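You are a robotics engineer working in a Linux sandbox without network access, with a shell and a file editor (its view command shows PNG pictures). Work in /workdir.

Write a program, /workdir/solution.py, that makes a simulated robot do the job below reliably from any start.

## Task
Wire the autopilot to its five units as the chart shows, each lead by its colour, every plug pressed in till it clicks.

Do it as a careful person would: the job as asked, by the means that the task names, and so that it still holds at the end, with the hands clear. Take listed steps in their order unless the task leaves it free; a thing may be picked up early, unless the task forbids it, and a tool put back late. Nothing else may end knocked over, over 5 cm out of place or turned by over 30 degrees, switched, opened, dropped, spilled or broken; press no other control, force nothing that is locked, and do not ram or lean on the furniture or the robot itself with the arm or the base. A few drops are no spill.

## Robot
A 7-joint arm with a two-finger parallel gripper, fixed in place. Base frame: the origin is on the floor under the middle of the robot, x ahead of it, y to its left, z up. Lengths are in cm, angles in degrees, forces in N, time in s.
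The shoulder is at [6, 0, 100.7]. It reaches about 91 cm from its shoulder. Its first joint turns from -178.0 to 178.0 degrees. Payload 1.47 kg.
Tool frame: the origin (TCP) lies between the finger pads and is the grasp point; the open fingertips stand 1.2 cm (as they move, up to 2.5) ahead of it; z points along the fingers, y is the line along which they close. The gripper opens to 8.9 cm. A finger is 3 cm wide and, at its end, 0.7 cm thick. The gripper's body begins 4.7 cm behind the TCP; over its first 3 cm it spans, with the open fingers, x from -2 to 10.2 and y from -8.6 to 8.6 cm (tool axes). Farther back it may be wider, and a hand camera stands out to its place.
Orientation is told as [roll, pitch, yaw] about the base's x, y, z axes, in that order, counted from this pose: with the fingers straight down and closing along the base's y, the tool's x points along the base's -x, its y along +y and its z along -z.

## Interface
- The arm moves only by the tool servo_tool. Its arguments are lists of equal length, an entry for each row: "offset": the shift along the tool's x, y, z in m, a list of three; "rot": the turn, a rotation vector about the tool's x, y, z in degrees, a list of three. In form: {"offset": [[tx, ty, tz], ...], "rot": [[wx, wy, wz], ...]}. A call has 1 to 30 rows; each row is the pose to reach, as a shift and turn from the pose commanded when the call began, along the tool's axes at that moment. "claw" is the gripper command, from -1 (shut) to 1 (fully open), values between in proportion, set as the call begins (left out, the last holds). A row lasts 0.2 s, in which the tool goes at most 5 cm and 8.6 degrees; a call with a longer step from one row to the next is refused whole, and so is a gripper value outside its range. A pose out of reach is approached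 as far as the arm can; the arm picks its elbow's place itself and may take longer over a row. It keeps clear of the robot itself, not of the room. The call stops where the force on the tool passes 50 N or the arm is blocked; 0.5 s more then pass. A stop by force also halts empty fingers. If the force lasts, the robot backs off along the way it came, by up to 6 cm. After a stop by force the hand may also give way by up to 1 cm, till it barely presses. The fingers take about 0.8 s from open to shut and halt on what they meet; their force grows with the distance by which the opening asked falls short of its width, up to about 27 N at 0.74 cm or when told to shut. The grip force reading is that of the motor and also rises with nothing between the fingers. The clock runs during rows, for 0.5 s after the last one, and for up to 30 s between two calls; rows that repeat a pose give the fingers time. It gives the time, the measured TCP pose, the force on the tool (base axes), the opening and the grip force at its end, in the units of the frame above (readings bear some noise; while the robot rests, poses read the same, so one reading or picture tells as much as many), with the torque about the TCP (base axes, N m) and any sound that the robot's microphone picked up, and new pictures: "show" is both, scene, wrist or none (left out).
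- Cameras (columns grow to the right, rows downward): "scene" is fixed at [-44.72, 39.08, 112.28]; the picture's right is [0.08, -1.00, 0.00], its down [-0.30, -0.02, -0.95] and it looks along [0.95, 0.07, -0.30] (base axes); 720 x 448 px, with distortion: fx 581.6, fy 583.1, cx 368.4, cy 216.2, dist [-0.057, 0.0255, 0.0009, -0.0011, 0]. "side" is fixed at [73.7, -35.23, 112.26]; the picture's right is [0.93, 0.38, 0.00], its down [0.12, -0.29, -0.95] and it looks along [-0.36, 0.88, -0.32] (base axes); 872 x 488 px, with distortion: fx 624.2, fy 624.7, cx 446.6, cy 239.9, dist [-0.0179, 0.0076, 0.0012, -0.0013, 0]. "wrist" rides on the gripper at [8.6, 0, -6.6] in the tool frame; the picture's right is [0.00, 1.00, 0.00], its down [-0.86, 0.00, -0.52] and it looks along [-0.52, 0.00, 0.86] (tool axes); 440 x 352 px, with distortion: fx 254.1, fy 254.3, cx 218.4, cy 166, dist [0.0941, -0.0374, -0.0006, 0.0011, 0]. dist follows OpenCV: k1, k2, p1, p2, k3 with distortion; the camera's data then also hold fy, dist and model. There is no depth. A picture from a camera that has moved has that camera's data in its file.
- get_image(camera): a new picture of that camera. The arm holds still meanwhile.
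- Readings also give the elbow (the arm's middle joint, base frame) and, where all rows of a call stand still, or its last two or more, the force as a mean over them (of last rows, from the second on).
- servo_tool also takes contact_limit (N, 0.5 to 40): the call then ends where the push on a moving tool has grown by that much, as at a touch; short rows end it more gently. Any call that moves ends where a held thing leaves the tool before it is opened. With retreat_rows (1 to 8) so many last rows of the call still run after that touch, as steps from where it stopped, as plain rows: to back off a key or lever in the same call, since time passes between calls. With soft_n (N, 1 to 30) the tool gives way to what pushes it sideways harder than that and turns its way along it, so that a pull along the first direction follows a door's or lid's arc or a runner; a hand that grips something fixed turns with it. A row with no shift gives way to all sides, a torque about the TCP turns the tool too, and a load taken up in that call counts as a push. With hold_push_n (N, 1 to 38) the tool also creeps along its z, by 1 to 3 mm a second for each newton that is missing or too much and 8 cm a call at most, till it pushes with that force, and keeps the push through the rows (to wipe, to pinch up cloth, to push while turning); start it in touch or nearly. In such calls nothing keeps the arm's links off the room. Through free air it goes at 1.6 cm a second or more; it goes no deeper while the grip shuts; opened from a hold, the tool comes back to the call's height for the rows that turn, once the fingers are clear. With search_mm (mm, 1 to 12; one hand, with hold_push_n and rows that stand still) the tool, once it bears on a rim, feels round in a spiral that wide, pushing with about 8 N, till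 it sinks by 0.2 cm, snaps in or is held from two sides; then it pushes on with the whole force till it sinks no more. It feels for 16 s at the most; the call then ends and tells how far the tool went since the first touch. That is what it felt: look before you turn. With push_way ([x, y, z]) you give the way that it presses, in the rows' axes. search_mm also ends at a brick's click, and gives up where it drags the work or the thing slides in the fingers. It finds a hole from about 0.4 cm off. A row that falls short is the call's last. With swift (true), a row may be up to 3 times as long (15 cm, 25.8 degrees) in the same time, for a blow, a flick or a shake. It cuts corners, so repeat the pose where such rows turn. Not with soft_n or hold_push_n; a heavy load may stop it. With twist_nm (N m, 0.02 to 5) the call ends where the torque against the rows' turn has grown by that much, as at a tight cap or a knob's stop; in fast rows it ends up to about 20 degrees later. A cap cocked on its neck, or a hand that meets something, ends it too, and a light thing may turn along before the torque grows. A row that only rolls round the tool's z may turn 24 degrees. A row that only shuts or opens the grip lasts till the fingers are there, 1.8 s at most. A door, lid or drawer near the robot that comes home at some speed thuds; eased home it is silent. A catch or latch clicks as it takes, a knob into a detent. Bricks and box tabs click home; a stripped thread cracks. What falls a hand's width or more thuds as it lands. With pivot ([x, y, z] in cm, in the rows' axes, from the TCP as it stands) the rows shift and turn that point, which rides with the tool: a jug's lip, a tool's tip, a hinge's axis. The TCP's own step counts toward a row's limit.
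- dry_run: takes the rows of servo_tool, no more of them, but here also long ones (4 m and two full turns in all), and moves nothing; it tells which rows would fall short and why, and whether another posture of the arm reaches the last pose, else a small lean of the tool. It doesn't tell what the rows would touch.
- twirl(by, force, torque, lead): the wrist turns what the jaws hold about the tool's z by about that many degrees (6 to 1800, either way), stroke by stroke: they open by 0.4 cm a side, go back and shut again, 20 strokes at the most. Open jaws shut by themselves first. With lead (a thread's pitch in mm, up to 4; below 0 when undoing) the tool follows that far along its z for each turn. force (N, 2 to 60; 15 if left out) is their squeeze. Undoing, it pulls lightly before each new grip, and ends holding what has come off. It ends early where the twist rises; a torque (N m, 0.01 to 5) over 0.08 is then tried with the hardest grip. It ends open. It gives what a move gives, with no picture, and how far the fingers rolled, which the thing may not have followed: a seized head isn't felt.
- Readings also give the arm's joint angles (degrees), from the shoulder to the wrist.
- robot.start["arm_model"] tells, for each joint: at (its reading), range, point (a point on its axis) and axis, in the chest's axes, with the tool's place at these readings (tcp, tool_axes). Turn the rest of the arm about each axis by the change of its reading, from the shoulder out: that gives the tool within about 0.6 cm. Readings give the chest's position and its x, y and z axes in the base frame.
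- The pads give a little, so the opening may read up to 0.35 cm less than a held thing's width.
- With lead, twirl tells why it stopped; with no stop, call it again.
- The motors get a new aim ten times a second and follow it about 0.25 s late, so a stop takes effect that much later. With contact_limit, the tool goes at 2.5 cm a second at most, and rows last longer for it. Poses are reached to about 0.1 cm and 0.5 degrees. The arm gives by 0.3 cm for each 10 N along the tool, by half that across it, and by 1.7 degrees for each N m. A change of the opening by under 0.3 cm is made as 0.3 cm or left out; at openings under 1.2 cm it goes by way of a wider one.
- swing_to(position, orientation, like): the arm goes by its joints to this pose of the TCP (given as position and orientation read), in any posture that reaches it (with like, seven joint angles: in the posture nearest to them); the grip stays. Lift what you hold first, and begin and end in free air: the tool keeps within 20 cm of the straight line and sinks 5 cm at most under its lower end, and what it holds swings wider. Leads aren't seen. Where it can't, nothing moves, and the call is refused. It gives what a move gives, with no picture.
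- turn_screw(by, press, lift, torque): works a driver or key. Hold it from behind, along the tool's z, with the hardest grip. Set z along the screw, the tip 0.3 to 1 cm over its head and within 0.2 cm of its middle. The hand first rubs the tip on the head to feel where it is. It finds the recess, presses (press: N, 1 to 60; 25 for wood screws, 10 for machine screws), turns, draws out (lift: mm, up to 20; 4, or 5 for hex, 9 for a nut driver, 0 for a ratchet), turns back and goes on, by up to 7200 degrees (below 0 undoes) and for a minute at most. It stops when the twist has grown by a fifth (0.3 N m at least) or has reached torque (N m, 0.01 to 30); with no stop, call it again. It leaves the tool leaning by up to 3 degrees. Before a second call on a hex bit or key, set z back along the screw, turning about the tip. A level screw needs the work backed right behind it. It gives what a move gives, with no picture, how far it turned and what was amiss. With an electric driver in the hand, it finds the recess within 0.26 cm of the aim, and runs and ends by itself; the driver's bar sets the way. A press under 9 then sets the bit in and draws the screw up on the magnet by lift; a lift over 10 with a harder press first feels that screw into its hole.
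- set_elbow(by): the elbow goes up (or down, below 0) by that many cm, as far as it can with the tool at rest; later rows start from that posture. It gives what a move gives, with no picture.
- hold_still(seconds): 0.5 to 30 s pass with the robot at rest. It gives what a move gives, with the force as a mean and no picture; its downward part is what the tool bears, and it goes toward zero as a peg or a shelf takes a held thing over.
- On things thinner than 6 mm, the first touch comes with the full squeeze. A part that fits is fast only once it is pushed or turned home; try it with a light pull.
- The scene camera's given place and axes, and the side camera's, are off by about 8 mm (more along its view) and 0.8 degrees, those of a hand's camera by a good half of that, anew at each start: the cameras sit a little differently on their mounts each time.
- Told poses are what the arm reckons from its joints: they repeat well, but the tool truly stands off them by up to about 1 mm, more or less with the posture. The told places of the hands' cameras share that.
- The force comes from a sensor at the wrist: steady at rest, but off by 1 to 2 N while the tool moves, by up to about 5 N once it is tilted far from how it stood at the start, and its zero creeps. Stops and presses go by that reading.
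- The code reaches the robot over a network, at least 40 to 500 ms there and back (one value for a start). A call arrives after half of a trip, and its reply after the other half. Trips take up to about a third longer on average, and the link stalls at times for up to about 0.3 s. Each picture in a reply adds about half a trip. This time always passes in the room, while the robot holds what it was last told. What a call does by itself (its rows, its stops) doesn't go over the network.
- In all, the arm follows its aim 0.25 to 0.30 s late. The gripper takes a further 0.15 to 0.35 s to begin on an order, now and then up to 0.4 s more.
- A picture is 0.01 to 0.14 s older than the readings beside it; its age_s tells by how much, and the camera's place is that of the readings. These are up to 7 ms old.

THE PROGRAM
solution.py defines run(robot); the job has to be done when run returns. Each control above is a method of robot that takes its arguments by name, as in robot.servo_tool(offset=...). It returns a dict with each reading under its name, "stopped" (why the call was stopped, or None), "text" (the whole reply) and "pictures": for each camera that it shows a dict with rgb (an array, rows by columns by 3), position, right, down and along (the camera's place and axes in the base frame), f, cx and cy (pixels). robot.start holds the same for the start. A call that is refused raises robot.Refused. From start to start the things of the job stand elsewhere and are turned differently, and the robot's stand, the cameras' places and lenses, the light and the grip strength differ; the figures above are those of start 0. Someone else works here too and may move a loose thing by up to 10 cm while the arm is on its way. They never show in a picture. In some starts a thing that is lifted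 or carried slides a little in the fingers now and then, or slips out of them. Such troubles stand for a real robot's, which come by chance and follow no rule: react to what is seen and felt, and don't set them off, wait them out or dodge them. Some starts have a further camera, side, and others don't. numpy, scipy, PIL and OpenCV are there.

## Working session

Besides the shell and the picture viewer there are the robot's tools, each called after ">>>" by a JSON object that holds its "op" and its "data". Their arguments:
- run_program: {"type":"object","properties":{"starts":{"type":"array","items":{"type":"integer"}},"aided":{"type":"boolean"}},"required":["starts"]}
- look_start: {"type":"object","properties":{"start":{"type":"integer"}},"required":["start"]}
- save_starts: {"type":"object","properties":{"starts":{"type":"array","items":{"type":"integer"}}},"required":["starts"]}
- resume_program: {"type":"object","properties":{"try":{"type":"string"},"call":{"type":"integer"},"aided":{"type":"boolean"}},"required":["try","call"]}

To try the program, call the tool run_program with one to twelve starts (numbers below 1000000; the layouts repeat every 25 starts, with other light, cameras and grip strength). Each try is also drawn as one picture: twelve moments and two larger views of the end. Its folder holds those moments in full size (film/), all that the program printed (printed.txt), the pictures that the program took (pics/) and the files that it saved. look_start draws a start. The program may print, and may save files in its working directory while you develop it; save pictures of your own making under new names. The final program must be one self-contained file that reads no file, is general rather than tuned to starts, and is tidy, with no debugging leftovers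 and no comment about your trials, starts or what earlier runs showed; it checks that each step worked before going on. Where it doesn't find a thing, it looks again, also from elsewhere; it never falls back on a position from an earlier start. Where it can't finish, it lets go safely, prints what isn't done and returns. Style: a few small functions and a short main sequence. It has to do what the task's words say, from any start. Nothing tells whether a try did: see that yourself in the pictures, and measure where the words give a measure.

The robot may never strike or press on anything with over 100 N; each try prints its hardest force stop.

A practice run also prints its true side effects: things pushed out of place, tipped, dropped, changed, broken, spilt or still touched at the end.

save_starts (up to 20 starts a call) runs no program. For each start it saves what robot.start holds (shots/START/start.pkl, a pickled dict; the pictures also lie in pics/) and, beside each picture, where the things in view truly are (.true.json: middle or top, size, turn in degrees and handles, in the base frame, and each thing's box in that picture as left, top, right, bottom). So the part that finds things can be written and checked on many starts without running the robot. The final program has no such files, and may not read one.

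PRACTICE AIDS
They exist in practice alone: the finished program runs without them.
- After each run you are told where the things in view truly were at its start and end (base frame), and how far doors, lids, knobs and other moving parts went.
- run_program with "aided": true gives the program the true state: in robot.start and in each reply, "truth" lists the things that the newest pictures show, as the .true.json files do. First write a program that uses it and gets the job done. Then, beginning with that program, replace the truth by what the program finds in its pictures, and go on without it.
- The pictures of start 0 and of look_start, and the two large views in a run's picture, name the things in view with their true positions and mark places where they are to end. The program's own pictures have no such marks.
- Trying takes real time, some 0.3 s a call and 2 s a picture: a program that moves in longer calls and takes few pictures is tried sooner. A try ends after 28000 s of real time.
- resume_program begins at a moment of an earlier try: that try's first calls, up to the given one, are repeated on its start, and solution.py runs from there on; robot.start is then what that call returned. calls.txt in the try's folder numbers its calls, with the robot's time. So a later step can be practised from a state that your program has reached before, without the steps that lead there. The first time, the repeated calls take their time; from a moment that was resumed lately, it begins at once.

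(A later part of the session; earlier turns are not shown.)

```bash
cd /workdir && cat src/h_act.py
```

```text
# ---------------------------------------------------------------- handling the plugs

def holding(arm):
    """Whether the jaws' opening is that of a plug."""
    return arm.grip is not None and .95 < arm.width < 2.2


def aim_again(arm, world, link, grip):
    """Looks at the plug from close by and returns the grip, set right unless the lead's own cord blurs the view."""
    TAG[0] = 'ready'  #D
    outline = Outline([arm.look()], world.colour[link], link, carry(grip.plug, -UP * BODY / 2), grip.across)
    if outline.windows:
        plug = outline.fit(grip.plug, LEVEL)
        print('   ready', round(outline.match(plug), 2), round(outline.match(grip.plug, 0), 2), (inv(grip.plug) @ plug)[:3, 3], off(plug, link, world))  #D
        if outline.match(plug) > .8 and norm(plug[:3, 3] - grip.plug[:3, 3]) < 1:
            return grip._replace(plug=plug, tool=plug @ inv(grip.plug) @ grip.tool)
        if outline.match(grip.plug, strictness=0) > .7:
            return grip
    raise Trouble('the plug is not where it was seen')


def close_on(arm, world, link, grip, sizes):
    """Shuts the jaws on a plug till they hold it by one of these sizes, if any are named.
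    A flat plug may jam by its edges or roll the wrong way: then the jaws come again, shifted or rolled."""
    level = grip.plug if grip.plug[2, 2] < STANDING else aimed(grip.plug[:3, 3], grip.plug[:3, 2], UP)
    middle, least = carry(level, -UP * BODY / 2), 0
    for shift, roll in ((0, 0), (.8, 0), (-.8, 0), (0, 18), (0, -18), (0, 0)):
        tool = raised(level @ pose((0, shift, 0)) @ turn(z=roll) @ inv(level) @ grip.tool, abs(roll) / 30)
        if arm.grip:
            if world.hand_room(tool, grip.opening)[0] < 0:
                continue
            arm.jaws(grip.opening)
            arm.slide(tool, contact_limit=8)
        arm.jaws(0)
        across = next((size for size in link.body if abs(arm.width - size) < .15), arm.width)
        if link.body[1] and across < 2.2:
            least = max(least, .95 if across > 1.8 else (sum(link.body) - across) / 2)
        plug = raised(level, np.clip(least + world.ground(middle) - world.height(middle), 0, .4))
        arm.grip = grip._replace(tool=arm.aim, held=squared(arm.tool, plug), across=across)
        if not sizes or across in sizes or not holding(arm) or grip.plug[2, 2] < STANDING:
            return
        print('   jammed', arm.width)  #D


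def come_near(arm, world, plan):
    """Brings the hand, opened as far as the grip needs, to the start of its last straight way."""
    arm.travel(world, plan.run[0])
    arm.jaws(plan.grip.opening)
    arm.follow(plan.run[1:len(through(approach(plan.grip)))])


def come_down(arm, grip):
    """Goes the last way to a grip, feeling for anything under the fingers."""
    arm.slide(grip.tool @ pose((0, 0, 1 - APPROACH)))
    arm.slide(grip.tool, contact_limit=6)
    if norm(arm.tool[:3, 3] - grip.tool[:3, 3]) > .5:
        TAG[0] = 'blocked'; arm.look(); print('   blocked', (inv(grip.tool) @ arm.tool)[:3, 3])  #D
        raise Trouble('something is in the way of the fingers')


def take(arm, world, link, plan, sizes):
    """Comes down on a plug, looks once more and grips it."""
    come_near(arm, world, plan)
    grip = aim_again(arm, world, link, plan.grip) if plan.grip.plug[2, 2] > STANDING else plan.grip
    come_down(arm, grip)
    close_on(arm, world, link, grip, sizes)
    TAG[0] = 'grip'; arm.look()  #D
    print('   grip', arm.width, (inv(grip.tool) @ arm.tool)[:3, 3], off(arm.tool @ arm.grip.held, link, world))  #D
    if not holding(arm):
        raise Trouble('the grip missed the plug')


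def carry_out(arm, world, link, plan):
    """Carries the held plug along the plan's way; at its top the hanging lead may come to rest."""
    if world.seats(link): winding(world, link, plan.grip, list(forward(plan.run)[0])); print('   wind', *WIND)  #D
    world.leads[link], arm.way = np.zeros((0, 3)), plan.run
    if plan.rest is not None:
        world.expected[link] = plan.rest
    top = len(plan.run) - forward(plan.run[::-1])[0][:, 2, 3].round(1).argmax()
    arm.follow(plan.run[:top])
    arm.wait(4)
    arm.follow(plan.run[top:])


def lay_down(arm, world, link, plan):
    """Carries what is held to over its resting place and lowers it by feel."""
    carry_out(arm, world, link, plan._replace(run=plan.run[:-len(between(*plan.stops[-2:]))]))
    arm.slide(plan.stops[-1], contact_limit=8)
    print('   laid', arm.tool[:3, 3] - plan.stops[-1][:3, 3])  #D


def rise(arm, world):
    """Takes the empty hand up over the cords; where one has caught on it, dips and goes round."""
    for attempt in range(8):
        short = 22 - world.height(carry(arm.aim, TIP * UP))
        if short < 2:
            break
        back = -arm.aim[:3, 2] * (1, 1, 0) * short / 2
        ways = [pose(UP * short + back * share) @ arm.aim for share in (1, .4, 0, -.5)]
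        runs = [postures_along(world, between(arm.aim, tool), arm.joints) for tool in ways]
        costs = [(run[1] if run else 200) + 3 * index + 500 * (world.hand_room(tool, arm.width)[0] < 1)
                 for index, (run, tool) in enumerate(zip(runs, ways))]
        if not arm.slide(ways[np.argmin(costs)], contact_limit=5):
            print('   rise stopped', short.round(), world.height(carry(arm.aim, TIP * UP)).round(), str(arm.reply['stopped'])[:70])  #D
            aside = arm.aim @ pose(((0, 4, -2), (0, -6, -2), (-4, 0, -2), (4, 2, -2))[attempt % 4])
            if world.hand_room(raised(aside, -2), arm.width)[0] > 1:
                arm.slide(raised(arm.aim, -2), contact_limit=5)
                arm.slide(raised(aside, -2), contact_limit=5)
    if arm.width < WIDE - .5:
        arm.jaws(WIDE)


def let_go(arm, world):
    """Opens the jaws a little and draws the hand back and up."""
    if world.height(carry(arm.aim, TIP * UP)) < 18:
        arm.jaws(min(max(arm.width, 1.2) + RELEASE, 4))
        arm.slide(arm.aim @ pose((0, 0, -APPROACH)), contact_limit=6)
    arm.grip = arm.way = None
    rise(arm, world)


def bear_down(arm, depth, limit):
    """Lowers the hand, yielding sideways, till it pushes with this force; tells whether a click was heard."""
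    rows = [raised(arm.aim, -drop) for drop in np.arange(.1, depth, .1)]
    return 'snap' in str(arm.servo(rows, soft_n=2, contact_limit=limit).get('heard'))


def press(arm, link, top):
    """Presses a plug whose pin has dipped below the socket's top and tells whether it clicked.
    If it stalls nearly home, the fingers may bear on a cord: they then grip it higher."""
    start, leeway = arm.aim, .3 if top - arm.tool[2, 3] > .5 else .18
    for force, higher in ((22, 0), (25, .35), (28, .7)):
        if higher:
            arm.jaws(arm.width + .6)
            arm.slide(raised(start, arm.tool[2, 3] + .35 - start[2, 3]))
            arm.jaws(0)
        clicked = bear_down(arm, 2.2, force) | arm.ease_off()
        print('   press', force, clicked, arm.tool[:3, 3] - start[:3, 3], round(top - arm.tool[2, 3] - link.pin, 2))  #D
        if clicked or top + higher - arm.tool[2, 3] < link.pin - .4 or norm(arm.tool[:2, 3] - start[:2, 3]) > leeway:
            return clicked
    return False


def feel_and_press(arm, link, over):
    """Touches down beside the socket to feel its top, then in rings round its middle, and presses where the pin
    dips in. Lifting between the touches keeps the plug from turning in the fingers. Tells whether it clicked."""
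    rings = [radius * heading(angle) for radius, step in ((0, 360), (.17, 60), (.34, 30))
             for angle in range(0, 360, step)]
    heights, pressed = [], False
    for shift in [-.7 * unit(over[:3, 2] * (1, 1, 0))] + rings:
        start = pose(shift + UP * (max(heights) + .25 - over[2, 3] if heights else 0)) @ over
        arm.slide(raised(arm.aim, start[2, 3] - arm.aim[2, 3]))
        arm.settle(start)
        if bear_down(arm, 1.7, 8):
            return True
        touch = arm.tool[:3, 3]
        heights.append(touch[2])
        top, thin = max(heights[-4:]), link.hole[0] < .5
        if not holding(arm) or abs(top - over[2, 3] + HOVER) > .65:
            break
        if top - touch[2] > (.4 if thin and len(heights) > 2 else .1):
            print('   felt', np.array(heights) - over[2, 3] + HOVER)  #D
            if press(arm, link, top):
                return True
            if pressed or norm(arm.tool[:2, 3] - touch[:2]) > .3:
                break
            heights, pressed = heights + [touch[2]] * 3, True
    print('   felt', np.array(heights) - over[2, 3] + HOVER)  #D
    return False


def press_home(arm, world, link, end):
    """Lowers the held plug into its socket and presses till it clicks; else lifts it out again."""
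    hover = aimed(world.socket(link, end) + (link.pin + HOVER) * UP, -UP, (arm.aim @ arm.grip.held)[:3, 0])
    over = hover @ inv(arm.grip.held)
    arm.slide(over)
    arm.wait(2)
    TAG[0] = 'hover'; arm.look()  #D
    print('   hover', arm.width, off(arm.tool @ arm.grip.held, link, world))  #D
    if not feel_and_press(arm, link, over):
        TAG[0] = 'failed'; arm.look(); print('   failed', off(arm.tool @ arm.grip.held, link, world))  #D
        arm.slide(raised(arm.aim, over[2, 3] + .5 - arm.aim[2, 3]))
        raise Trouble('the plug did not click')


def locate(arm, world, link):
    """Looks for the lead's loose plugs: where they should be, where its cloud is thickest, then all over the table.
    A plug that shows nowhere may have been left standing in its socket."""
    everywhere = carry(world.board, [(-30, 4, 0), (30, 4, 0), (0, 6, 0), (-32, 18, 0), (32, 18, 0)])
    for place in (world.expected.get(link), None, *everywhere):
        if world.loose[link]:
            return
        low = world.leads[link][world.height(world.leads[link]) < 4]
        if place is None and len(low) > 100:
            place = world.expected[link] = low[cKDTree(low).query_ball_point(low, 1, return_length=True).argmax()]
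        if place is not None:
            TAG[0] = 'locate'  #D
            survey(arm, world, place)
    if not world.loose[link]:
        print('  NOPLUG')  #D
        world.loose[link] = [raised(world.home(link, world.open_end(link)), .4)]


def choose(world, link, may_move):
    """The plan for the lead's next socket, or one that moves a plug that cannot be gripped well, and which it is."""
    plugging = plan_plugging(world, link, best_grips(world, link, world.loose[link]))
    limit = np.inf if plugging is None else (plugging.cost - 20) * (may_move and plugging.cost > 40)
    moving = plan_moving(world, link, best_grips(world, link, world.loose[link], True)[:10]) if limit else None
    print(world.colour[link], world.open_end(link), 'plan', desc(world, plugging), 'move', desc(world, moving), 't', DBG[1].reply['clock'], 'n', len(LOG)); LOG[-1]['state'] = snap(world)  #D
    return (moving, False) if moving and moving.cost < limit else (plugging, True)


def plug_in(arm, world, link, may_move):
    """One try at the lead's next socket."""
    locate(arm, world, link)
    end, world.expected[link] = world.open_end(link), world.loose[link][0][:3, 3]
    plan, plugging = choose(world, link, may_move)
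    if plan is None:
        raise OutOfReach('the plug is out of reach')
    world.expected[link] = plan.grip.plug[:3, 3]
    world.failed.append(plan.grip.tool)
    sizes = [size for size in link.body if plugging and size and seatings(world, link, end, plan.grip.held, size)]
    take(arm, world, link, plan, sizes)
    plan = plan_plugging(world, link, [arm.grip], arm.joints) if arm.grip.across in sizes else None
    if plugging: print('   then', desc(world, plan))  #D
    if plan:
        carry_out(arm, world, link, plan)
        press_home(arm, world, link, end)
        world.seated.add((link, end))
        world.failed.clear()
        let_go(arm, world)


def put_down(arm, world, link):
    """Lays the held plug where it is easy to grip again, or else back where it was taken."""
    grip = arm.grip._replace(tool=arm.aim)
    plan = plan_moving(world, link, [grip], arm.joints)
    print('   put', desc(world, plan))  #D
    if plan:
        lay_down(arm, world, link, plan)
    elif arm.way is not None:
        world.expected[link] = grip.plug[:3, 3]
        arm.follow(arm.way[norm(arm.way - arm.joints).argmin()::-1])
        arm.slide(raised(arm.grip.tool, .3), contact_limit=4)


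def tease_apart(arm, world, link):
    """Pinches the cord of a lead whose plugs cannot be gripped, and draws it aside."""
    locate(arm, world, link)
    plan = plan_moving(world, link, best_grips(world, link, cord_pieces(world, link), True)[:10], distance=8)
    print('  TEASE', desc(world, plan), len(LOG)); LOG[-1]['state'] = snap(world)  #D
    if plan:
        world.failed.append(plan.grip.tool)
        come_near(arm, world, plan)
        come_down(arm, plan.grip)
        arm.jaws(0)
        TAG[0] = 'pinch'; arm.look(); print('   pinch', arm.width)  #D
        lay_down(arm, world, link, plan._replace(run=plan.run[len(through(approach(plan.grip) + [plan.grip.tool])):]))


def plug_anew(arm, world, link, end, lift=0):
    """Takes a plug out of its socket and plugs it in again. One that the hand cannot get at is left as it is."""
    print('  UNPLUG', world.colour[link], end)  #D
    world.seated.remove((link, end))
    world.loose[link] = [raised(world.home(link, end), lift)]
    try:
        plug_in(arm, world, link, False)
    finally:
        if not arm.grip:
            world.seated.add((link, end))


def try_once(arm, world, link, step, *details):
    """Does one step on a lead and ends with the hand empty and clear. Returns how badly it went: 0, 1 if the plug
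    was not caught or was lost, 2 if there was no way to it."""
    setback = 0
    try:
        step(arm, world, link, *details)
    except (Trouble, arm.robot.Refused) as trouble:
        print('  TROUBLE', str(trouble)[:100], 't', arm.reply['clock'])  #D
        print(f'{link.name}: {trouble}')
        setback = (not holding(arm)) + isinstance(trouble, OutOfReach)
    if holding(arm):
        with suppress(Trouble, arm.robot.Refused):
            put_down(arm, world, link)
    let_go(arm, world)
    world.loose[link] = []
    return setback


def connect(arm, world, link):
    """Plugs in both ends of a lead, the unit's first, and looks whether they hold.
    If the second plug is too hard to get at, the first is taken out again to lay the lead anew."""
    stuck = misses = 0
    for attempt in range(14):
        seats = len(world.seats(link))
        if misses > 1 and not seats:
            misses = try_once(arm, world, link, tease_apart)
        setback = try_once(arm, world, link, plug_in, attempt % 3 < 2)
        stuck, misses = stuck + 1 + setback, misses + 1 if setback else 0
        if len(world.seats(link)) > seats:
            stuck = 0
        elif stuck > 5 and world.seats(link):
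            try_once(arm, world, link, plug_anew, 1 - world.open_end(link))
            stuck = misses = 0
        if world.open_end(link) is None:
            TAG[0] = 'done'  #D
            survey(arm, world, (world.socket(link, 0) + world.socket(link, 1)) / 2)
        if world.open_end(link) is None or stuck > 11:
            return


def wire_all(arm, world):
    """Works through the leads, then again through any that are not home, and returns those that remain.
    The back row goes first, from its middle out, as the hand leans over the front row."""
    lifted = {}
    for rounds_left in (3, 2, 1, 0):
        for link in sorted(LINKS, key=lambda link: abs(link.sockets[1][0]) - link.sockets[1][1]):
            if link in lifted and rounds_left and world.open_end(link) is None:
                try_once(arm, world, link, plug_anew, *lifted[link])
            if world.open_end(link) is not None:
                connect(arm, world, link)
        TAG[0] = 'done'  #D
        survey(arm, world, world.board[:3, 3])
        lifted = find_lifted(arm, world)
        if not lifted and not world.unfinished():
            break
    return {*lifted, *world.unfinished()}


def run(robot):
    arm, world = Arm(robot), None
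    try:
        world = find_board(arm)
        DBG.extend([world, arm])  #D
        read_chart(arm, world)
        TAG[0] = 'first'  #D
        for x in (28, -28):
            survey(arm, world, carry(world.board, (x, 4, 0)))
        missing = wire_all(arm, world)
    except (Trouble, robot.Refused) as trouble:
        print('Stopped early:', trouble)
        missing = world.unfinished() if world else LINKS
        if world:
            with suppress(Trouble, robot.Refused):
                let_go(arm, world)
    finally:  #D
        if world: pickle.dump(dict(log=LOG, board=world.board, chart=world.chart, zero=arm.zero, fix=arm.mount_fix, tint=arm.tint), open('log.pkl', 'wb'))  #D
    print('Not wired: ' + ', '.join(link.name for link in missing) if missing else 'All five leads are wired.')
    print('t', arm.reply['clock'])  #D
DBG = []  #D
def snap(w): return dict(seated=[(LINKS.index(l), e) for l, e in w.seated], leads=[np.float32(w.leads[l]) for l in LINKS], loose=[list(w.loose[l]) for l in LINKS])  #D
def desc(w, p):  #D
    if not p: return 'none'  #D
    g = p.grip; loc = lambda x: carry(inv(w.board), x).round().astype(int)[:2]  #D
    return f"c{p.cost:.0f} g{g.cost:.0f} a{np.degrees(np.arcsin(g.held[2,2])):.0f}{'B' if g.held[0,2]>0 else 'A'} b{g.bend:.0f} w{g.across} at{loc(g.plug[:3,3])} y{np.degrees(np.arctan2(*(inv(w.board)@g.plug)[1::-1,2])):.0f} dip{-np.degrees(np.arcsin(g.plug[2,2])):.0f} roll{np.degrees(np.arcsin(g.plug[2,1])):.0f}" + (f" rest{loc(p.rest)} y{np.degrees(np.arctan2(*(inv(w.board)@p.stops[-1]@g.held)[1::-1,2])):.0f}" if p.rest is not None else '')  #D
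def off(plug, link, w):  #D
    T = [t for t in LOG[-1]['truth'] or [] if t['name'] == w.colour[link] + ' plug']  #D
    if not T: return ''  #D
    m = carry(plug, -UP * (BODY - link.pin) / 2); t = min(T, key=lambda t: norm(m - t['centre']))  #D
    return f"true{plug[:3,:3].T @ (t['centre'] - m)} tilt {t['tilt']} vs {np.degrees(np.arccos(-plug[2,2])):.0f}"  #D
```

```bash
cd /workdir && cat src/d_arm.py src/e_see.py
```

```text
# ---------------------------------------------------------------- moving

class Arm:
    """The robot's controls in terms of poses, with its last readings.
    zero: what the joints' readings lack; mount_fix: how the camera sits off its told place; tint: its colour cast."""

    def __init__(self, robot):
        self.robot, self.random = robot, np.random.default_rng(0)
        self.zero, self.mount_fix, self.tint = np.zeros(7), np.eye(4), np.ones(3)
        self.grip = self.way = None
        self.note(robot.start)

    def drift(self, reply):
        """What takes the poses told in a reply to the true ones."""
        told, true = forward(reply['joint angles'] + np.outer((0, 1), self.zero))[0]
        return true @ inv(told)

    def note(self, reply, aim=None):
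        if 'passed its limit' in str(reply['stopped']): print('   FORCE', str(reply['stopped'])[38:52], reply['clock'], carry(inv(DBG[0].board), reply['position']).round() if DBG else '')  #D
        if reply.get('heard') and 'snap' not in str(reply['heard']): print('   HEARD', reply['heard'], reply['clock'])  #D
        self.reply, self.joints, self.width = reply, reply['joint angles'] + self.zero, reply['width']
        axes = Rotation.from_euler('xyz', reply['orientation'], True).as_matrix()
        self.tool = self.drift(reply) @ pose(reply['position'], axes) @ DOWN
        lost = aim is None or reply['stopped'] or norm(aim[:3, 3] - self.tool[:3, 3]) > .7
        self.aim = self.tool if lost else aim
        return reply

    def servo(self, tools, **options):
        rows = inv(self.aim) @ np.array(tools)
        return self.note(self.robot.servo_tool(
            offset=(rows[:, :3, 3] / 100).tolist(),
            rot=Rotation.from_matrix(rows[:, :3, :3]).as_rotvec(degrees=True).tolist(), **options), tools[-1])

    def slide(self, tool, **options):
        """A short straight move; tells whether it got there."""
        return not self.servo(between(self.aim, tool) + [tool], **options)['stopped']

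    def settle(self, tool):
        """A short move, with what it fell short by made good."""
        self.slide(tool)
        self.aim = self.tool
        self.slide(tool)

    def ease_off(self):
        """Lets a downward push drop to a light touch; tells whether a click was heard."""
        reply = self.servo([self.aim] * 5, hold_push_n=3, push_way=(-self.aim[2, :3]).tolist())
        self.aim = self.tool
        return 'snap' in str(reply.get('heard'))

    def jaws(self, width):
        self.servo([self.aim] * 6, claw=float(2 * width / WIDE - 1))

    def wait(self, seconds):
        self.note(self.robot.hold_still(seconds=seconds), self.aim)

    def swing(self, posture):
        """A move by the joints; tells whether the robot took the order."""
        tool, told = forward([posture, posture - self.zero])[0]
        angles = Rotation.from_matrix((told @ DOWN)[:3, :3]).as_euler('xyz', True).tolist()
        try:
            reply = self.robot.swing_to(position=told[:3, 3].tolist(), orientation=angles, like=posture.tolist())
        except self.robot.Refused:
            print('   refused', self.joints.round(), posture.round())  #D
            return False
        if self.note(reply, tool)['stopped']:
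            raise Trouble('the arm was stopped: ' + str(reply['stopped']))
        return True

    def follow(self, postures):
        """Goes through a run of postures in as few swings as keep the hand on its way; where none does, by feel."""
        while len(postures):
            run, count = np.vstack([self.joints, postures[:12]]), 1
            while count + 1 < len(run) and straying(run[:count + 2]) < 1.2:
                count += 1
            if straying(run[:count + 1]) > 2.5 or not self.swing(run[count]):
                print('   BYFEEL', count, straying(run[:count + 1]).round(1))  #D
                if self.servo(through([self.aim, *forward(postures[:count])[0]]), contact_limit=12)['stopped']:
                    raise Trouble('the arm was stopped')
            postures = postures[count:]

    def travel(self, world, goal, floor=16):
        """Goes to a posture high over everything, by way of another if the direct way is not clear."""
        for attempt in range(400):
            way = np.linspace(self.joints, goal, 24)
            if attempt:
                via = (self.joints + goal) / 2 + self.random.normal(0, min(5 + attempt / 4, 50), 7) / JOINT_WEIGHT / 2
                via = np.clip(via, LOW + 8, HIGH - 8)
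                way = np.vstack([np.linspace(self.joints, via, 13), np.linspace(via, goal, 12)[1:]])
            ends = world.height(forward(way[[0, -1]])[0][:, :3, 3]).min()
            if not world.lofty(way[2:-2], min(floor, ends - 4.5)).all():
                continue
            room = world.loop_room(way)
            if (room < np.repeat(room[[0, -1]], 12).clip(max=0) * np.linspace(-1, 1, 24) ** 4 - attempt / 60).any():
                continue
            if strain(way).max() > strain(way[[0, -1]]).max() + 15 + attempt / 8:
                continue
            corners = way[[0, 12, -1] if attempt else [0, -1]]
            if all(self.swing(posture) for first, last in zip(corners, corners[1:])
                   for posture in np.linspace(first, last, int(abs((last - first) * JOINT_WEIGHT).max() / 45) + 2)[1:]):
                return
        raise Trouble('no free way for the arm')

    def look(self):
        """A picture from the hand's camera, once the arm is at rest."""
        self.wait(.5)
        reply = self.robot.get_image(camera='wrist')
        LOG.append(dict(pic=reply['pictures']['wrist'], joints=np.array(self.reply['joint angles']), tool=self.tool, width=self.width, truth=reply.get('truth'), tag=TAG[0]))  #D
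        return View(reply['pictures']['wrist'], self)

    def look_at(self, world, target, side, slant, distance, floor=17):
        """A picture of the target from this side and this far off the plumb line, or None if out of reach."""
        back = heading(side) * np.sin(np.radians(slant)) + UP * np.cos(np.radians(slant))
        camera = aimed(target + distance * back, -back, heading(side + 90))
        options = np.vstack([inverse(camera @ turn(z=roll) @ inv(MOUNT))[::2] for roll in range(0, 360, 20)])
        if not len(options):
            return None
        cost = strain(options) + norm((options - self.joints) * JOINT_WEIGHT) / 30
        options = options[np.argsort(cost)[:(cost < 15).sum()]]
        with suppress(Trouble):
            for some in np.array_split(options, len(options) // 40 + 1):
                if len(some) and (clear := world.lofty(some, floor) & (world.loop_room(some) > 0)).any():
                    self.travel(world, some[clear][0])
                    return self.look()
        return None
TAG = ['']  #D


# ---------------------------------------------------------------- pictures

class View:
    """A picture from the hand's camera and where it was taken."""

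    def __init__(self, picture, arm):
        self.arm, self.reply, self.rgb = arm, arm.reply, picture['rgb']
        self.told = pose(picture['position'], np.c_[picture['right'], picture['down'], picture['along']])
        self.focal = np.array([picture['f'], picture['fy']])
        self.centre, self.lens = np.array([picture['cx'], picture['cy']]), np.array(picture['dist'], float)
        self.tool, self.width, self.masks = arm.tool, arm.width, {}
        self.place_camera()

    def place_camera(self):
        self.camera = self.arm.drift(self.reply) @ self.told @ self.arm.mount_fix

    def pixels(self, points):
        seen = carry(inv(self.camera), points)
        x, y = np.moveaxis(np.clip(seen[..., :2] / np.maximum(seen[..., 2:], .5), -1.4, 1.4), -1, 0)
        k1, k2, p1, p2 = self.lens[:4]
        r = x * x + y * y
        k = 1 + k1 * r + k2 * r * r
        return np.stack([x * k + 2 * p1 * x * y + p2 * (r + 2 * x * x),
                         y * k + 2 * p2 * x * y + p1 * (r + 2 * y * y)], -1) * self.focal + self.centre

    def rays(self, pixels):
        flat = cv2.undistortPoints(((pixels - self.centre) / self.focal).reshape(-1, 1, 2), np.eye(3), self.lens)
        return unit(np.c_[flat[:, 0], np.ones(len(flat))]) @ self.camera[:3, :3].T

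    def on_level(self, pixels, z):
        rays, eye = self.rays(pixels), self.camera[:3, 3]
        return eye + rays * ((z - eye[2]) / rays[:, 2:])

    def read(self, image, points, outside=0.):
        """The image's values where the points show."""
        column, row = np.moveaxis(self.pixels(points), -1, 0)
        return ndimage.map_coordinates(image, [row, column], order=1, cval=outside, output=np.float32)

    def colours(self, points):
        return np.stack([self.read(channel, points, np.nan) for channel in np.moveaxis(self.rgb, -1, 0)], -1)

    def beside(self, things):
        """1 where the picture shows none of these things, each given by its corners."""
        image = np.ones(self.rgb.shape[:2], np.uint8)
        for corners in things:
            cv2.fillConvexPoly(image, cv2.convexHull(self.pixels(corners).astype(np.int32)), 0)
        return image

    @cached_property
    def free(self):
        """1 where the fingers do not hide the room."""
        parts = [part for side in (1, -1) for part in np.split(finger(self.width, side), [-4])]
        star = np.vstack([np.eye(3), -np.eye(3)])[:, None]
        return self.beside(carry(self.tool, part[:, :3] + (part[:, 3:] + .45) * star).reshape(-1, 3) for part in parts)

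    def mask(self, colour):
        """How much of this colour each pixel holds, from 0 to 1."""
        if colour not in self.masks:
            light = cv2.GaussianBlur(self.rgb / self.arm.tint, (0, 0), .5)
            total, grey = light.sum(2, keepdims=True), np.array(CHROMA['white'])
            tinge = (light - total * grey) / (total + .12)
            if colour == 'white':
                level = (light / grey).min(2) / 3
                around = cv2.medianBlur(np.uint8(np.clip(120 * level, 0, 255)), 61) / 120
                share = np.clip((level / np.maximum(around, .55) - 1.03) / .3, 0, 1)
                share *= np.clip((.04 - norm(cv2.blur(tinge, (3, 3)))) / .015, 0, 1)
            else:
                full = CHROMA[colour] - grey
                amount = tinge @ full / (full @ full)
                stray = norm(tinge - amount[..., None] * full) / norm(full)
                slack = .17 * amount + (.07 if colour == 'yellow' else .13)  # yellow lies close to orange
                share = np.clip((amount - .2) / .5, 0, 1) * np.clip((slack - stray) / .08, 0, 1)
            if colour in ('green', 'blue'):  # these fade at their edges against orange and yellow
                warm = cv2.dilate(np.uint8(tinge[..., 0] - tinge[..., 2] > .18), np.ones((5, 5)))
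                share = np.where(warm, cv2.dilate(share, np.ones((3, 3))), share)
            self.masks[colour] = share.astype(np.float32)
        return self.masks[colour]


# ---------------------------------------------------------------- the board and the chart

def guess_boards(view, table):
    """Board poses for the orange patches that have the autopilot's size."""
    orange = cv2.inRange(cv2.cvtColor(view.rgb, cv2.COLOR_RGB2HSV), (7, 150, 50), (19, 255, 255))
    _, labels, stats, _ = cv2.connectedComponentsWithStats(orange)
    for index in 1 + np.argsort(-stats[1:, 4])[:3]:
        points = view.on_level(np.argwhere(labels == index)[:, ::-1], table + 2.8)
        (x, y), size, angle = cv2.minAreaRect(points[:, :2].astype(np.float32))
        if 11 < max(size) < 16.5 and 7.5 < min(size) < 13:
            away = np.degrees(np.arctan2(y - SHOULDER[1], x - SHOULDER[0]))
            angle += 90 * (size[0] < size[1])
            yield pose((x, y, table)) @ turn(z=away - 90 + (angle - away) % 180 - 90)


def find_hole(view, frame, hole, reach):
    """The pixel of a socket's hole near the frame's origin: a dark patch with a rim. None if not plain."""
    fine, wide, deep = 30, hole[0], hole[1] or hole[0]
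    a, b, n = int((wide / 2 + .35) * fine), int((deep / 2 + .35) * fine), int(reach * fine)
    x, y = abs(np.mgrid[-a:a + 1, -b:b + 1]) / fine
    edge = np.maximum(x - wide / 2, y - deep / 2) if hole[1] else np.hypot(x, y) - wide / 2
    blur = .55 * norm(frame[:3, 3] - view.camera[:3, 3]) / view.focal[0]
    basis = np.linalg.qr(np.c_[np.ones(edge.size), ndtr(-edge / blur).ravel(), ndtr((.07 - edge) / blur).ravel()])[0]
    patch = carry(frame, grid(np.arange(-a - n, a + n + 1), np.arange(-b - n, b + n + 1), [0]) / fine)
    fitted = total = 0
    for channel in np.moveaxis(view.rgb, -1, 0):
        flat = view.read(channel, patch).reshape(2 * (a + n) + 1, -1)
        flat -= flat.mean()
        parts = [cv2.matchTemplate(flat, k.reshape(edge.shape).astype(np.float32), cv2.TM_CCORR) for k in basis.T]
        fitted += parts[1] ** 2 + parts[2] ** 2
        total += cv2.matchTemplate(flat * flat, np.ones(edge.shape, np.float32), cv2.TM_CCORR) - parts[0] ** 2
    score = fitted / (total + 12 * edge.size)
    i, j = np.unravel_index(score.argmax(), score.shape)
    if score[i, j] < .6 or not (0 < i < 2 * n and 0 < j < 2 * n):
        return None
    peak = [.5 * (s[0] - s[2]) / (s[0] - 2 * s[1] + s[2]) for s in (score[i - 1:i + 2, j], score[i, j - 1:j + 2])]
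    return view.pixels(carry(frame, np.array([i - n + peak[0], j - n + peak[1], 0]) / fine))


def find_holes(view, board, reach):
    """The sockets that a picture shows plainly, each as its place on the board and its pixel."""
    found = [(socket, find_hole(view, board @ pose(socket), link.hole, reach)) for link in LINKS
             for socket in link.sockets if view.read(view.free, carry(board, [socket]))[0] > .99]
    return np.reshape([(*socket, *pixel) for socket, pixel in found if pixel is not None], (-1, 5))


def adjust(arm, board, views, reach):
    """Fits the board's pose, the camera's seat on the hand and the joints' zeros to the holes seen."""
    holes = [find_holes(view, board, reach) for view in views]
    if len(np.vstack(holes)) < 16:
        raise Trouble('the sockets were not found')

    def errors(v):
        arm.mount_fix, arm.zero, moved = pose(v[:3]) @ turn(*v[3:6]), v[10:], board @ pose(v[6:9]) @ turn(z=v[9])
        for view in views:
            view.place_camera()
        misses = [view.pixels(carry(moved, seen[:, :3])) - seen[:, 3:] for view, seen in zip(views, holes)]
        return np.r_[np.vstack(misses).ravel(), v[:6] / 3, v[10:] * 3]

    fit = least_squares(errors, np.zeros(17), loss='cauchy', f_scale=2.5 * reach).x
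    return board @ pose(fit[6:9]) @ turn(z=fit[9]), np.median(abs(errors(fit)))


def look_round(arm, world):
    """Pictures of the sockets from low down and from many sides."""
    views = [arm.look_at(world, carry(world.board, (x, 1, 3)), world.front + side, 50, 28, 12)
             for x, sides in ((-9, (-120, -70, -25, 25, 70)), (9, (-70, -25, 25, 70, 120))) for side in sides]
    return [view for view in views if view]


def plate_colour(board, views):
    """The colour of the plate where it is well lit, at its middling brightness."""
    plate = carry(board, grid((-10.5, -9, 9, 10.5), np.arange(-4, 11), [.6]))
    seen = np.vstack([view.colours(plate) for view in views])
    middling = np.nanmedian(norm(seen))
    return middling * np.median(unit(seen[norm(seen) > middling]), 0)


def measure_board(arm, guess):
    """Looks at the board from several sides and returns its exact pose."""
    world = World(guess)
    shots = ((0, 0, 8, 28), (0, 0, 35, 21), (-10, -70, 30, 21), (-10, 20, 10, 20), (-6, 80, 35, 22),
             (10, 70, 30, 21), (10, -20, 10, 20), (6, -80, 35, 22))
    views = [arm.look_at(world, carry(guess, (x, 0, 3)), world.front + side, slant, distance, 7)
             for x, side, slant, distance in shots]
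    views = [view for view in views if view]
    places = [seen[:3, 3] for view in views for seen in guess_boards(view, guess[2, 3])]
    guess = pose(np.median(places + [guess[:3, 3]], 0), guess[:3, :3])
    for reach in (1.8, .8):
        guess, error = adjust(arm, guess, views, reach)
    if error > .8:
        raise Trouble('the sockets do not match the board')
    arm.tint = plate_colour(guess, views)
    print('board', len(views), error.round(2), arm.tint, guess[:3, 3], arm.zero)  #D
    views += look_round(arm, World(guess))
    for reach in (.6, .3):
        guess, error = adjust(arm, guess, views, reach)
    print('board', len(views), error.round(2), arm.tint, guess[:3, 3], arm.zero)  #D
    return guess


def find_board(arm):
    """Sweeps the hand's camera over the bench till the board is found."""
    for bearing in (45, 75, 15, 105, -15, 45):
        if not arm.swing(np.array([bearing, -10, 0, 110, 0, 62, 0.])):
            continue
        for guess in guess_boards(arm.look(), BENCH_HEIGHT):
            try:
                return World(measure_board(arm, guess))
            except Trouble:
                arm.zero, arm.mount_fix = np.zeros(7), np.eye(4)
    raise Trouble('the board was not found')


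def fit_chart(world, view):
    """The chart's pose, how well its drawing matches, and how much of each colour each of its lines holds."""
    def on_face(points):
        return np.c_[np.array(points)[:, 0], np.zeros(len(points)), np.array(points)[:, 1]]

    rim = np.array([p for p in grid(*[np.linspace(-1, 1, 7)] * 2) if abs(p).max() == 1])
    inside, outside = (on_face(rim * (np.array([6.8, 5.8]) + margin) + (0, 12)) for margin in (-.5, .5))
    lines = [on_face(np.linspace(*link.line, 8)) for link in LINKS]
    orange = view.mask('paper orange')
    inked = np.max([view.mask(colour) for colour in COLOURS[:4]], 0) * (1 - orange)
    best, marks = np.array([0, 22, 0.]), ((1, orange, inside), (-1, orange, outside), (1, inked, np.vstack(lines)))
    for step, count in ((1.3, 15), (.5, 4), (.2, 4)):
        tries = best + grid(*[np.arange(-count, count + 1)] * 3) * step * (1, .7, 1.5)
        faces = np.tile(np.eye(4), (len(tries), 1, 1))
        faces[:, :3, :3], faces[:, :2, 3] = spin(np.radians(tries[:, 2]), 2), tries[:, :2]
        faces = world.board @ faces @ turn(x=-CHART_LEAN)
        score = sum(sign * view.read(cv2.GaussianBlur(image, (0, 0), 3 * step), carry(faces, points)).mean(1)
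                    for sign, image, points in marks)
        best, face = tries[score.argmax()], faces[score.argmax()]
    shares = [[view.read(view.mask(colour), carry(face, line)).mean() for colour in COLOURS] for line in lines]
    return face, score.max(), np.array(shares)


def read_chart(arm, world):
    """Finds where the chart stands and which colour it gives to each unit."""
    for x, side, distance in ((2, 0, 40), (-8, 25, 44), (12, -25, 44), (2, 0, 48)):
        view = arm.look_at(world, carry(world.board, (x, 22, 12)), world.front + side, 55, distance)
        if view:
            face, score, shares = fit_chart(world, view)
            links, colours = linear_sum_assignment(-shares)
            if score > .8 and np.sort(shares[links, colours])[1] > .4:
                world.chart, world.colour = face, {link: COLOURS[c] for link, c in zip(LINKS, colours)}
                return
    raise Trouble('the chart could not be read')
```

```bash
cd /workdir && cat src/f_leads.py
```

```text
# ---------------------------------------------------------------- the leads

def plug_parts(link, across):
    """The corners of a plug's body, of its strain relief with the start of the cord, and of its pin."""
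    def ring(radius, z):
        return [(*(radius * heading(a))[:2], z) for a in range(0, 360, 30)]

    wide, thick = link.body
    if thick:
        body = grid((-.5, .5), (-.5, .5), (0, -1)) * (wide + thick - across, across, BODY)
        pin = grid((-.5, .5), (-.5, .5), (0, 1)) * (*np.roll(link.hole, int(across == wide)) - .08, link.pin)
    else:
        body = np.array(ring(wide / 2, 0) + ring(wide / 2, -BODY))
        pin = np.array(ring(link.hole[0] / 2 - .03, 0) + ring(link.hole[0] / 2 - .03, link.pin))
    return body, np.array(ring(.37, -BODY) + ring(.25, -BODY - RELIEF) + ring(.18, -BODY - RELIEF - .4)), pin


class Outline:
    """Compares a plug's outline at any pose with the colour that the pictures show round one place."""

    def __init__(self, views, colour, link, middle, across=None):
        self.parts, self.windows = plug_parts(link, across or link.body[0]), []
        for view in views:
            size = view.focal[0] / carry(inv(view.camera), middle)[2]
            steps = np.arange(-int(3 * size), int(3 * size) + 1, 1 + int(size / 14))
            pixels = grid(steps, steps)
            pixels = (pixels[norm(pixels) < 3 * size] + view.pixels(middle)).astype(int)
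            pixels = pixels[((pixels >= 0) & (pixels < view.rgb.shape[1::-1])).all(1)]
            pixels = pixels[view.free[pixels[:, 1], pixels[:, 0]] > 0]
            if len(pixels) > .35 * len(steps) ** 2:
                self.windows.append((view, np.float32(pixels), view.mask(colour)[pixels[:, 1], pixels[:, 0]], size))

    def distances(self, plug):
        """For each picture, how far each pixel lies outside the plug's outline, in cm."""
        for view, pixels, _, size in self.windows:
            nearest = []
            for part in self.parts:
                corners = cv2.convexHull(np.float32(view.pixels(carry(plug, part))))[:, 0]
                normals = unit((np.roll(corners, -1, 0) - corners)[:, ::-1] * np.float32((1, -1)))
                nearest.append((normals @ pixels.T - (normals * corners).sum(1)[:, None]).max(0))
            outside = np.minimum(*nearest[:2])
            pin_in_front = (view.camera[:3, 3] - plug[:3, 3]) @ plug[:3, 2] > 0
            yield (np.maximum(outside, -nearest[2]) if pin_in_front else outside) / size

    def errors(self, plug, blur=.07):
        return np.concatenate([np.clip(.5 - outside / (3 * blur), 0, 1) - window[2]
                               for outside, window in zip(self.distances(plug), self.windows)])

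    def match(self, plug, strictness=1):
        """Near 1 where the colour fills the outline and, as strictly as asked, keeps inside it."""
        def share(values):
            return values.sum() / max(len(values), 1)

        return np.mean([share(colour[outside < -.08]) - strictness * share(colour[abs(outside - .25) < .13])
                        for outside, (_, _, colour, _) in zip(self.distances(plug), self.windows)])

    def fit(self, plug, stiffness, blurs=(.2, .07)):
        """The best pose near this one. stiffness: how firmly each of its shifts and turns is held."""
        def moved(v):
            return plug @ pose(v[:3] - UP * BODY / 2) @ turn(*v[3:] * 30) @ pose(UP * BODY / 2)

        v = np.zeros(6)
        for blur in blurs:
            v = least_squares(lambda u: np.r_[self.errors(moved(u - 1), blur), (u - 1) * stiffness], v + 1,
                              diff_step=.01, max_nfev=10, xtol=2e-3, ftol=1e-4).x - 1
        return moved(v)


def carve(world, views, colour, centre):
    """The points round the centre that show this colour in every picture, and how strongly."""
    def agreed(points, spread):
        seen = np.array([view.read(np.where(telling, cv2.dilate(view.mask(colour), np.ones((spread,) * 2)), np.nan),
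                                   points, np.nan) for view, telling in zip(views, tellings)])
        return np.where(np.isfinite(seen).sum(0) >= 3, np.nan_to_num(seen, nan=1).min(0), 0)

    paper = carry(world.chart, grid((-.52, .52), [0], (0, 1.02)) * (CHART_WIDTH, 0, CHART_HEIGHT))
    gps = carry(world.board, grid(PALE_CASE[:2], PALE_CASE[2:4], (0, PALE_CASE[4])))
    tellings = [view.free & view.beside([paper, gps] * (colour == 'white')) for view in views]
    cells = carry(pose((*centre[:2], world.board[2, 3])), grid(*[np.arange(-REGION, REGION)] * 2, np.arange(19)) + .5)
    cells = cells[agreed(cells, 15) > .4]
    points = (cells[:, None] + grid(*[(-.375, -.125, .125, .375)] * 3)).reshape(-1, 3)
    points = points[agreed(points, 3) > .4]
    points = points[world.gap(points) > np.where(world.height(points) > 7, .8, .2)]
    return points, agreed(points, 1)


def settled(world, outline, link, plug):
    """The plug laid exactly level, flat or on edge, if the pictures show it nearly so."""
    along, middle = unit(plug[:3, 2] * (1, 1, 0)), carry(plug, -UP * BODY / 2)
    above = world.height(middle) - world.ground(middle)
    if abs(plug[2, 2]) > .16 or abs(above - .75) > .45:
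        return plug
    flat = aimed(middle + along * BODY / 2 + (.6 - above) * UP, along, UP)
    if not link.body[1]:
        level = outline.fit(flat, LEVEL, [.07])
        return level if outline.match(level) > outline.match(plug) - .1 else plug
    poses = [outline.fit(flat, LEVEL, [.07]),
             outline.fit(raised(flat, .25) @ turn(z=90), LEVEL[[1, 0, 2, 4, 3, 5]], [.07]), plug]
    return poses[np.argmax([outline.match(p) for p in poses] + np.array([.04, .04, 0]))]


def best_fit(world, outline, link, middle):
    """The plug's pose round a place, tried from several beginnings and the other way round."""
    def misfit(plug):
        sunk = -world.room(carry(plug, np.vstack(outline.parts))).min()
        return norm(outline.errors(plug)) * (1 + excess(sunk - .15))

    lying = aimed((1.1, 0, 0), (1, 0, 0), UP)
    starts = [min((pose(middle) @ turn(z=yaw) @ turn(y=dip) @ lying for yaw in range(0, 360, 20)),
                  key=lambda plug: norm(outline.errors(plug, .2))) for dip in (0, 35, 75)]
    starts.append(starts[0] @ pose(-2.2 * UP) @ turn(x=180))
    rolls = (0, 60, 120) if link.body[1] else (0,)
    return min((outline.fit(start @ turn(z=roll), .3) for start in starts for roll in rolls), key=misfit)


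def find_plugs(world, views, link, points, strength):
    """The poses of the lead's loose plugs, fitted to the thick places of its cloud."""
    if len(points) < 50:
        return []
    tree, plugs = cKDTree(points), []
    bulk = np.array([strength[near].sum() for near in tree.query_ball_point(points, .8)])
    bulk[world.height(points) > 7] = 0
    bulk[world.ground(points) > 3] *= 1.6  # on the autopilot a plug is partly hidden and shows thinner
    for seated in world.seated:
        bulk[norm(points - world.socket(*seated) - 1.3 * UP) < 1.9] = 0
    for _ in range(6):
        if bulk.max() < 55 or len(plugs) == 2 - len(world.seats(link)):
            break
        near = tree.query_ball_point(points[bulk.argmax()], 1.3)
        middle = np.average(points[near], 0, bulk[near] ** 2)
        bulk[norm(points - middle) < 1.7] = 0
        outline = Outline(views, world.colour[link], link, middle)
        if len(outline.windows) < 3:
            continue
        plug = best_fit(world, outline, link, middle)
        FITS.append((link, 0, outline.match(plug), plug))  #D
        if outline.match(plug) > .62 and all(norm(plug[:3, 3] - other[:3, 3]) > 1 for other in plugs):
            plugs.append(settled(world, outline, link, plug))
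            bulk[norm(points - carry(plug, -UP * 1.6)) < 2] = 0
    return plugs
FITS = []  #D


def cord_of(points, plugs):
    """The part of a cloud that hangs together with these plugs, with their true shape in place of their blur."""
    if not plugs or not len(points):
        return points
    bodies = carry(np.array(plugs), grid((-.3, .3), (-.5, 0, .5), np.arange(-BODY, .1, .2))).reshape(-1, 3)
    points = np.vstack([bodies, points])
    cells = np.int32((points - points.min(0)) / 1.6)
    filled = np.zeros(cells.max(0) + 1, bool)
    filled[tuple(cells.T)] = True
    labels = ndimage.label(filled, np.ones((3, 3, 3)))[0][tuple(cells.T)]
    keep = np.isin(labels, labels[:len(bodies)]) & (cKDTree(bodies).query(points)[0] > 1.5)
    return np.vstack([bodies, points[keep]])


def showing(views, world, link, end):
    """The pictures in which the fingers hide neither this socket nor a plug in it."""
    points = world.socket(link, end) + grid((-1, 1), (-1, 1), (0, 2))
    return [view for view in views if view.read(view.free, points).min() > .99]


def check_seats(world, views):
    """Takes back each seated plug whose socket the pictures show open."""
    for link, end in list(world.seated):
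        socket = world.board @ pose(link.sockets[end])
        holes = sum(find_hole(view, socket, link.hole, .3) is not None for view in showing(views, world, link, end))
        if holes: print('  UNSEATED' if holes > 1 else '  HOLE', f'{world.colour[link][0]}{end} {holes}')  #D
        if holes > 1:
            world.seated.remove((link, end))
            world.expected[link] = socket[:3, 3]


def foot_edges(view, link, home, lifts):
    """For each lift of a seated plug, how sharply the picture changes across the near foot of its body."""
    eye = carry(inv(home), view.camera[:3, 3])
    ways = np.array([heading(np.degrees(np.arctan2(eye[1], eye[0])) + angle) for angle in range(-50, 51, 10)])
    size = (link.body[::-1] / (abs(ways[:, :2]) + 1e-9)).min(1, keepdims=True) if link.body[1] else link.body[0]
    foot = carry(home, ways * size / 2) + lifts[:, None, None] * UP
    above, below = view.colours(foot + .08 * UP), view.colours(foot - .08 * UP)
    return np.sqrt(norm(above - below) / (norm(above + below) + 400)).mean(1)


def lift_of(views, link, home):
    """How high a plug shows over its socket."""
    lifts = np.arange(-.2, 1, .02)
    edges = np.mean([foot_edges(view, link, home, lifts) for view in views], 0)
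    return lifts[ndimage.gaussian_filter1d(edges, 2).argmax()]


def leans(views, colour, link, home):
    """Whether a plug plainly stands askew in its socket."""
    outline = Outline(views, colour, link, home[:3, 3] + UP * BODY / 2)
    if len(outline.windows) < 2:
        return False
    plug = outline.fit(home, np.array([.3, .3, .3, .3, .3, 3]))
    return outline.match(plug) > .6 and -plug[2, 2] < np.cos(np.radians(ASKEW))


def find_lifted(arm, world):
    """Looks at the seated plugs from low down. For each lead that has one not right home: its end and its lift."""
    TAG[0] = 'inspect'  #D
    views, lifted = look_round(arm, world), {}
    out = []  #D
    for link, end in world.seated:
        home = world.home(link, end)
        near = [view for view in showing(views, world, link, end) if norm(view.camera[:3, 3] - home[:3, 3]) < 36]
        if len(near) > 1:
            lift = lift_of(near, link, home)
            out.append(f'{world.colour[link][0]}{end} {len(near)}/{lift:.2f}')  #D
            if lift > SEATED or leans(near, world.colour[link], link, home):
                lifted[link] = end, lift
    print('  LIFTED' if lifted else '   lifts', len(views), *sorted(out), [world.colour[l][0] + str(lifted[l][0]) for l in lifted])  #D
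    return lifted


def renew(world, views, centre):
    """Replaces what is known of the leads round a place by what these pictures show."""
    def unseen(points):
        inside = abs(points - centre)[:, :2].max(1) < REGION - 1
        return ~inside | (np.sum([view.read(view.free, points) > .9 for view in views], 0) < 3)

    check_seats(world, views)
    for link in LINKS:
        points, strength = carve(world, views, world.colour[link], centre)
        found = find_plugs(world, views, link, points, strength)
        kept = [plug for plug in world.loose[link] if unseen(carry(plug, [3 * UP, -5 * UP])).any()
                and all(norm(plug[:3, 3] - other[:3, 3]) > 1.5 for other in found)]
        world.loose[link] = (found + kept)[:2 - len(world.seats(link))]
        points = np.vstack([world.leads[link][unseen(world.leads[link])], points])
        world.leads[link] = cord_of(points, world.loose[link] + world.seats(link))


def survey(arm, world, centre):
    """Looks at a place from four sides and renews what is known of the leads there."""
    views, first = [], arm.random.uniform(-25, 25) + world.front
    centre = np.array([*centre[:2], world.board[2, 3] + 2])
    for side in (0, 90, 180, 270, 45, 315, 135, 225):
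        for slant in (30, 16) if len(views) < 4 else ():
            view = arm.look_at(world, centre, first + side, slant, 33)
            if view:
                views.append(view)
                break
    if len(views) >= 3:
        LOG[-1]['centre'] = centre; LOG[-1]['n'] = len(views); LOG[-1]['before'] = snap(world)  #D
        renew(world, views, centre)
```

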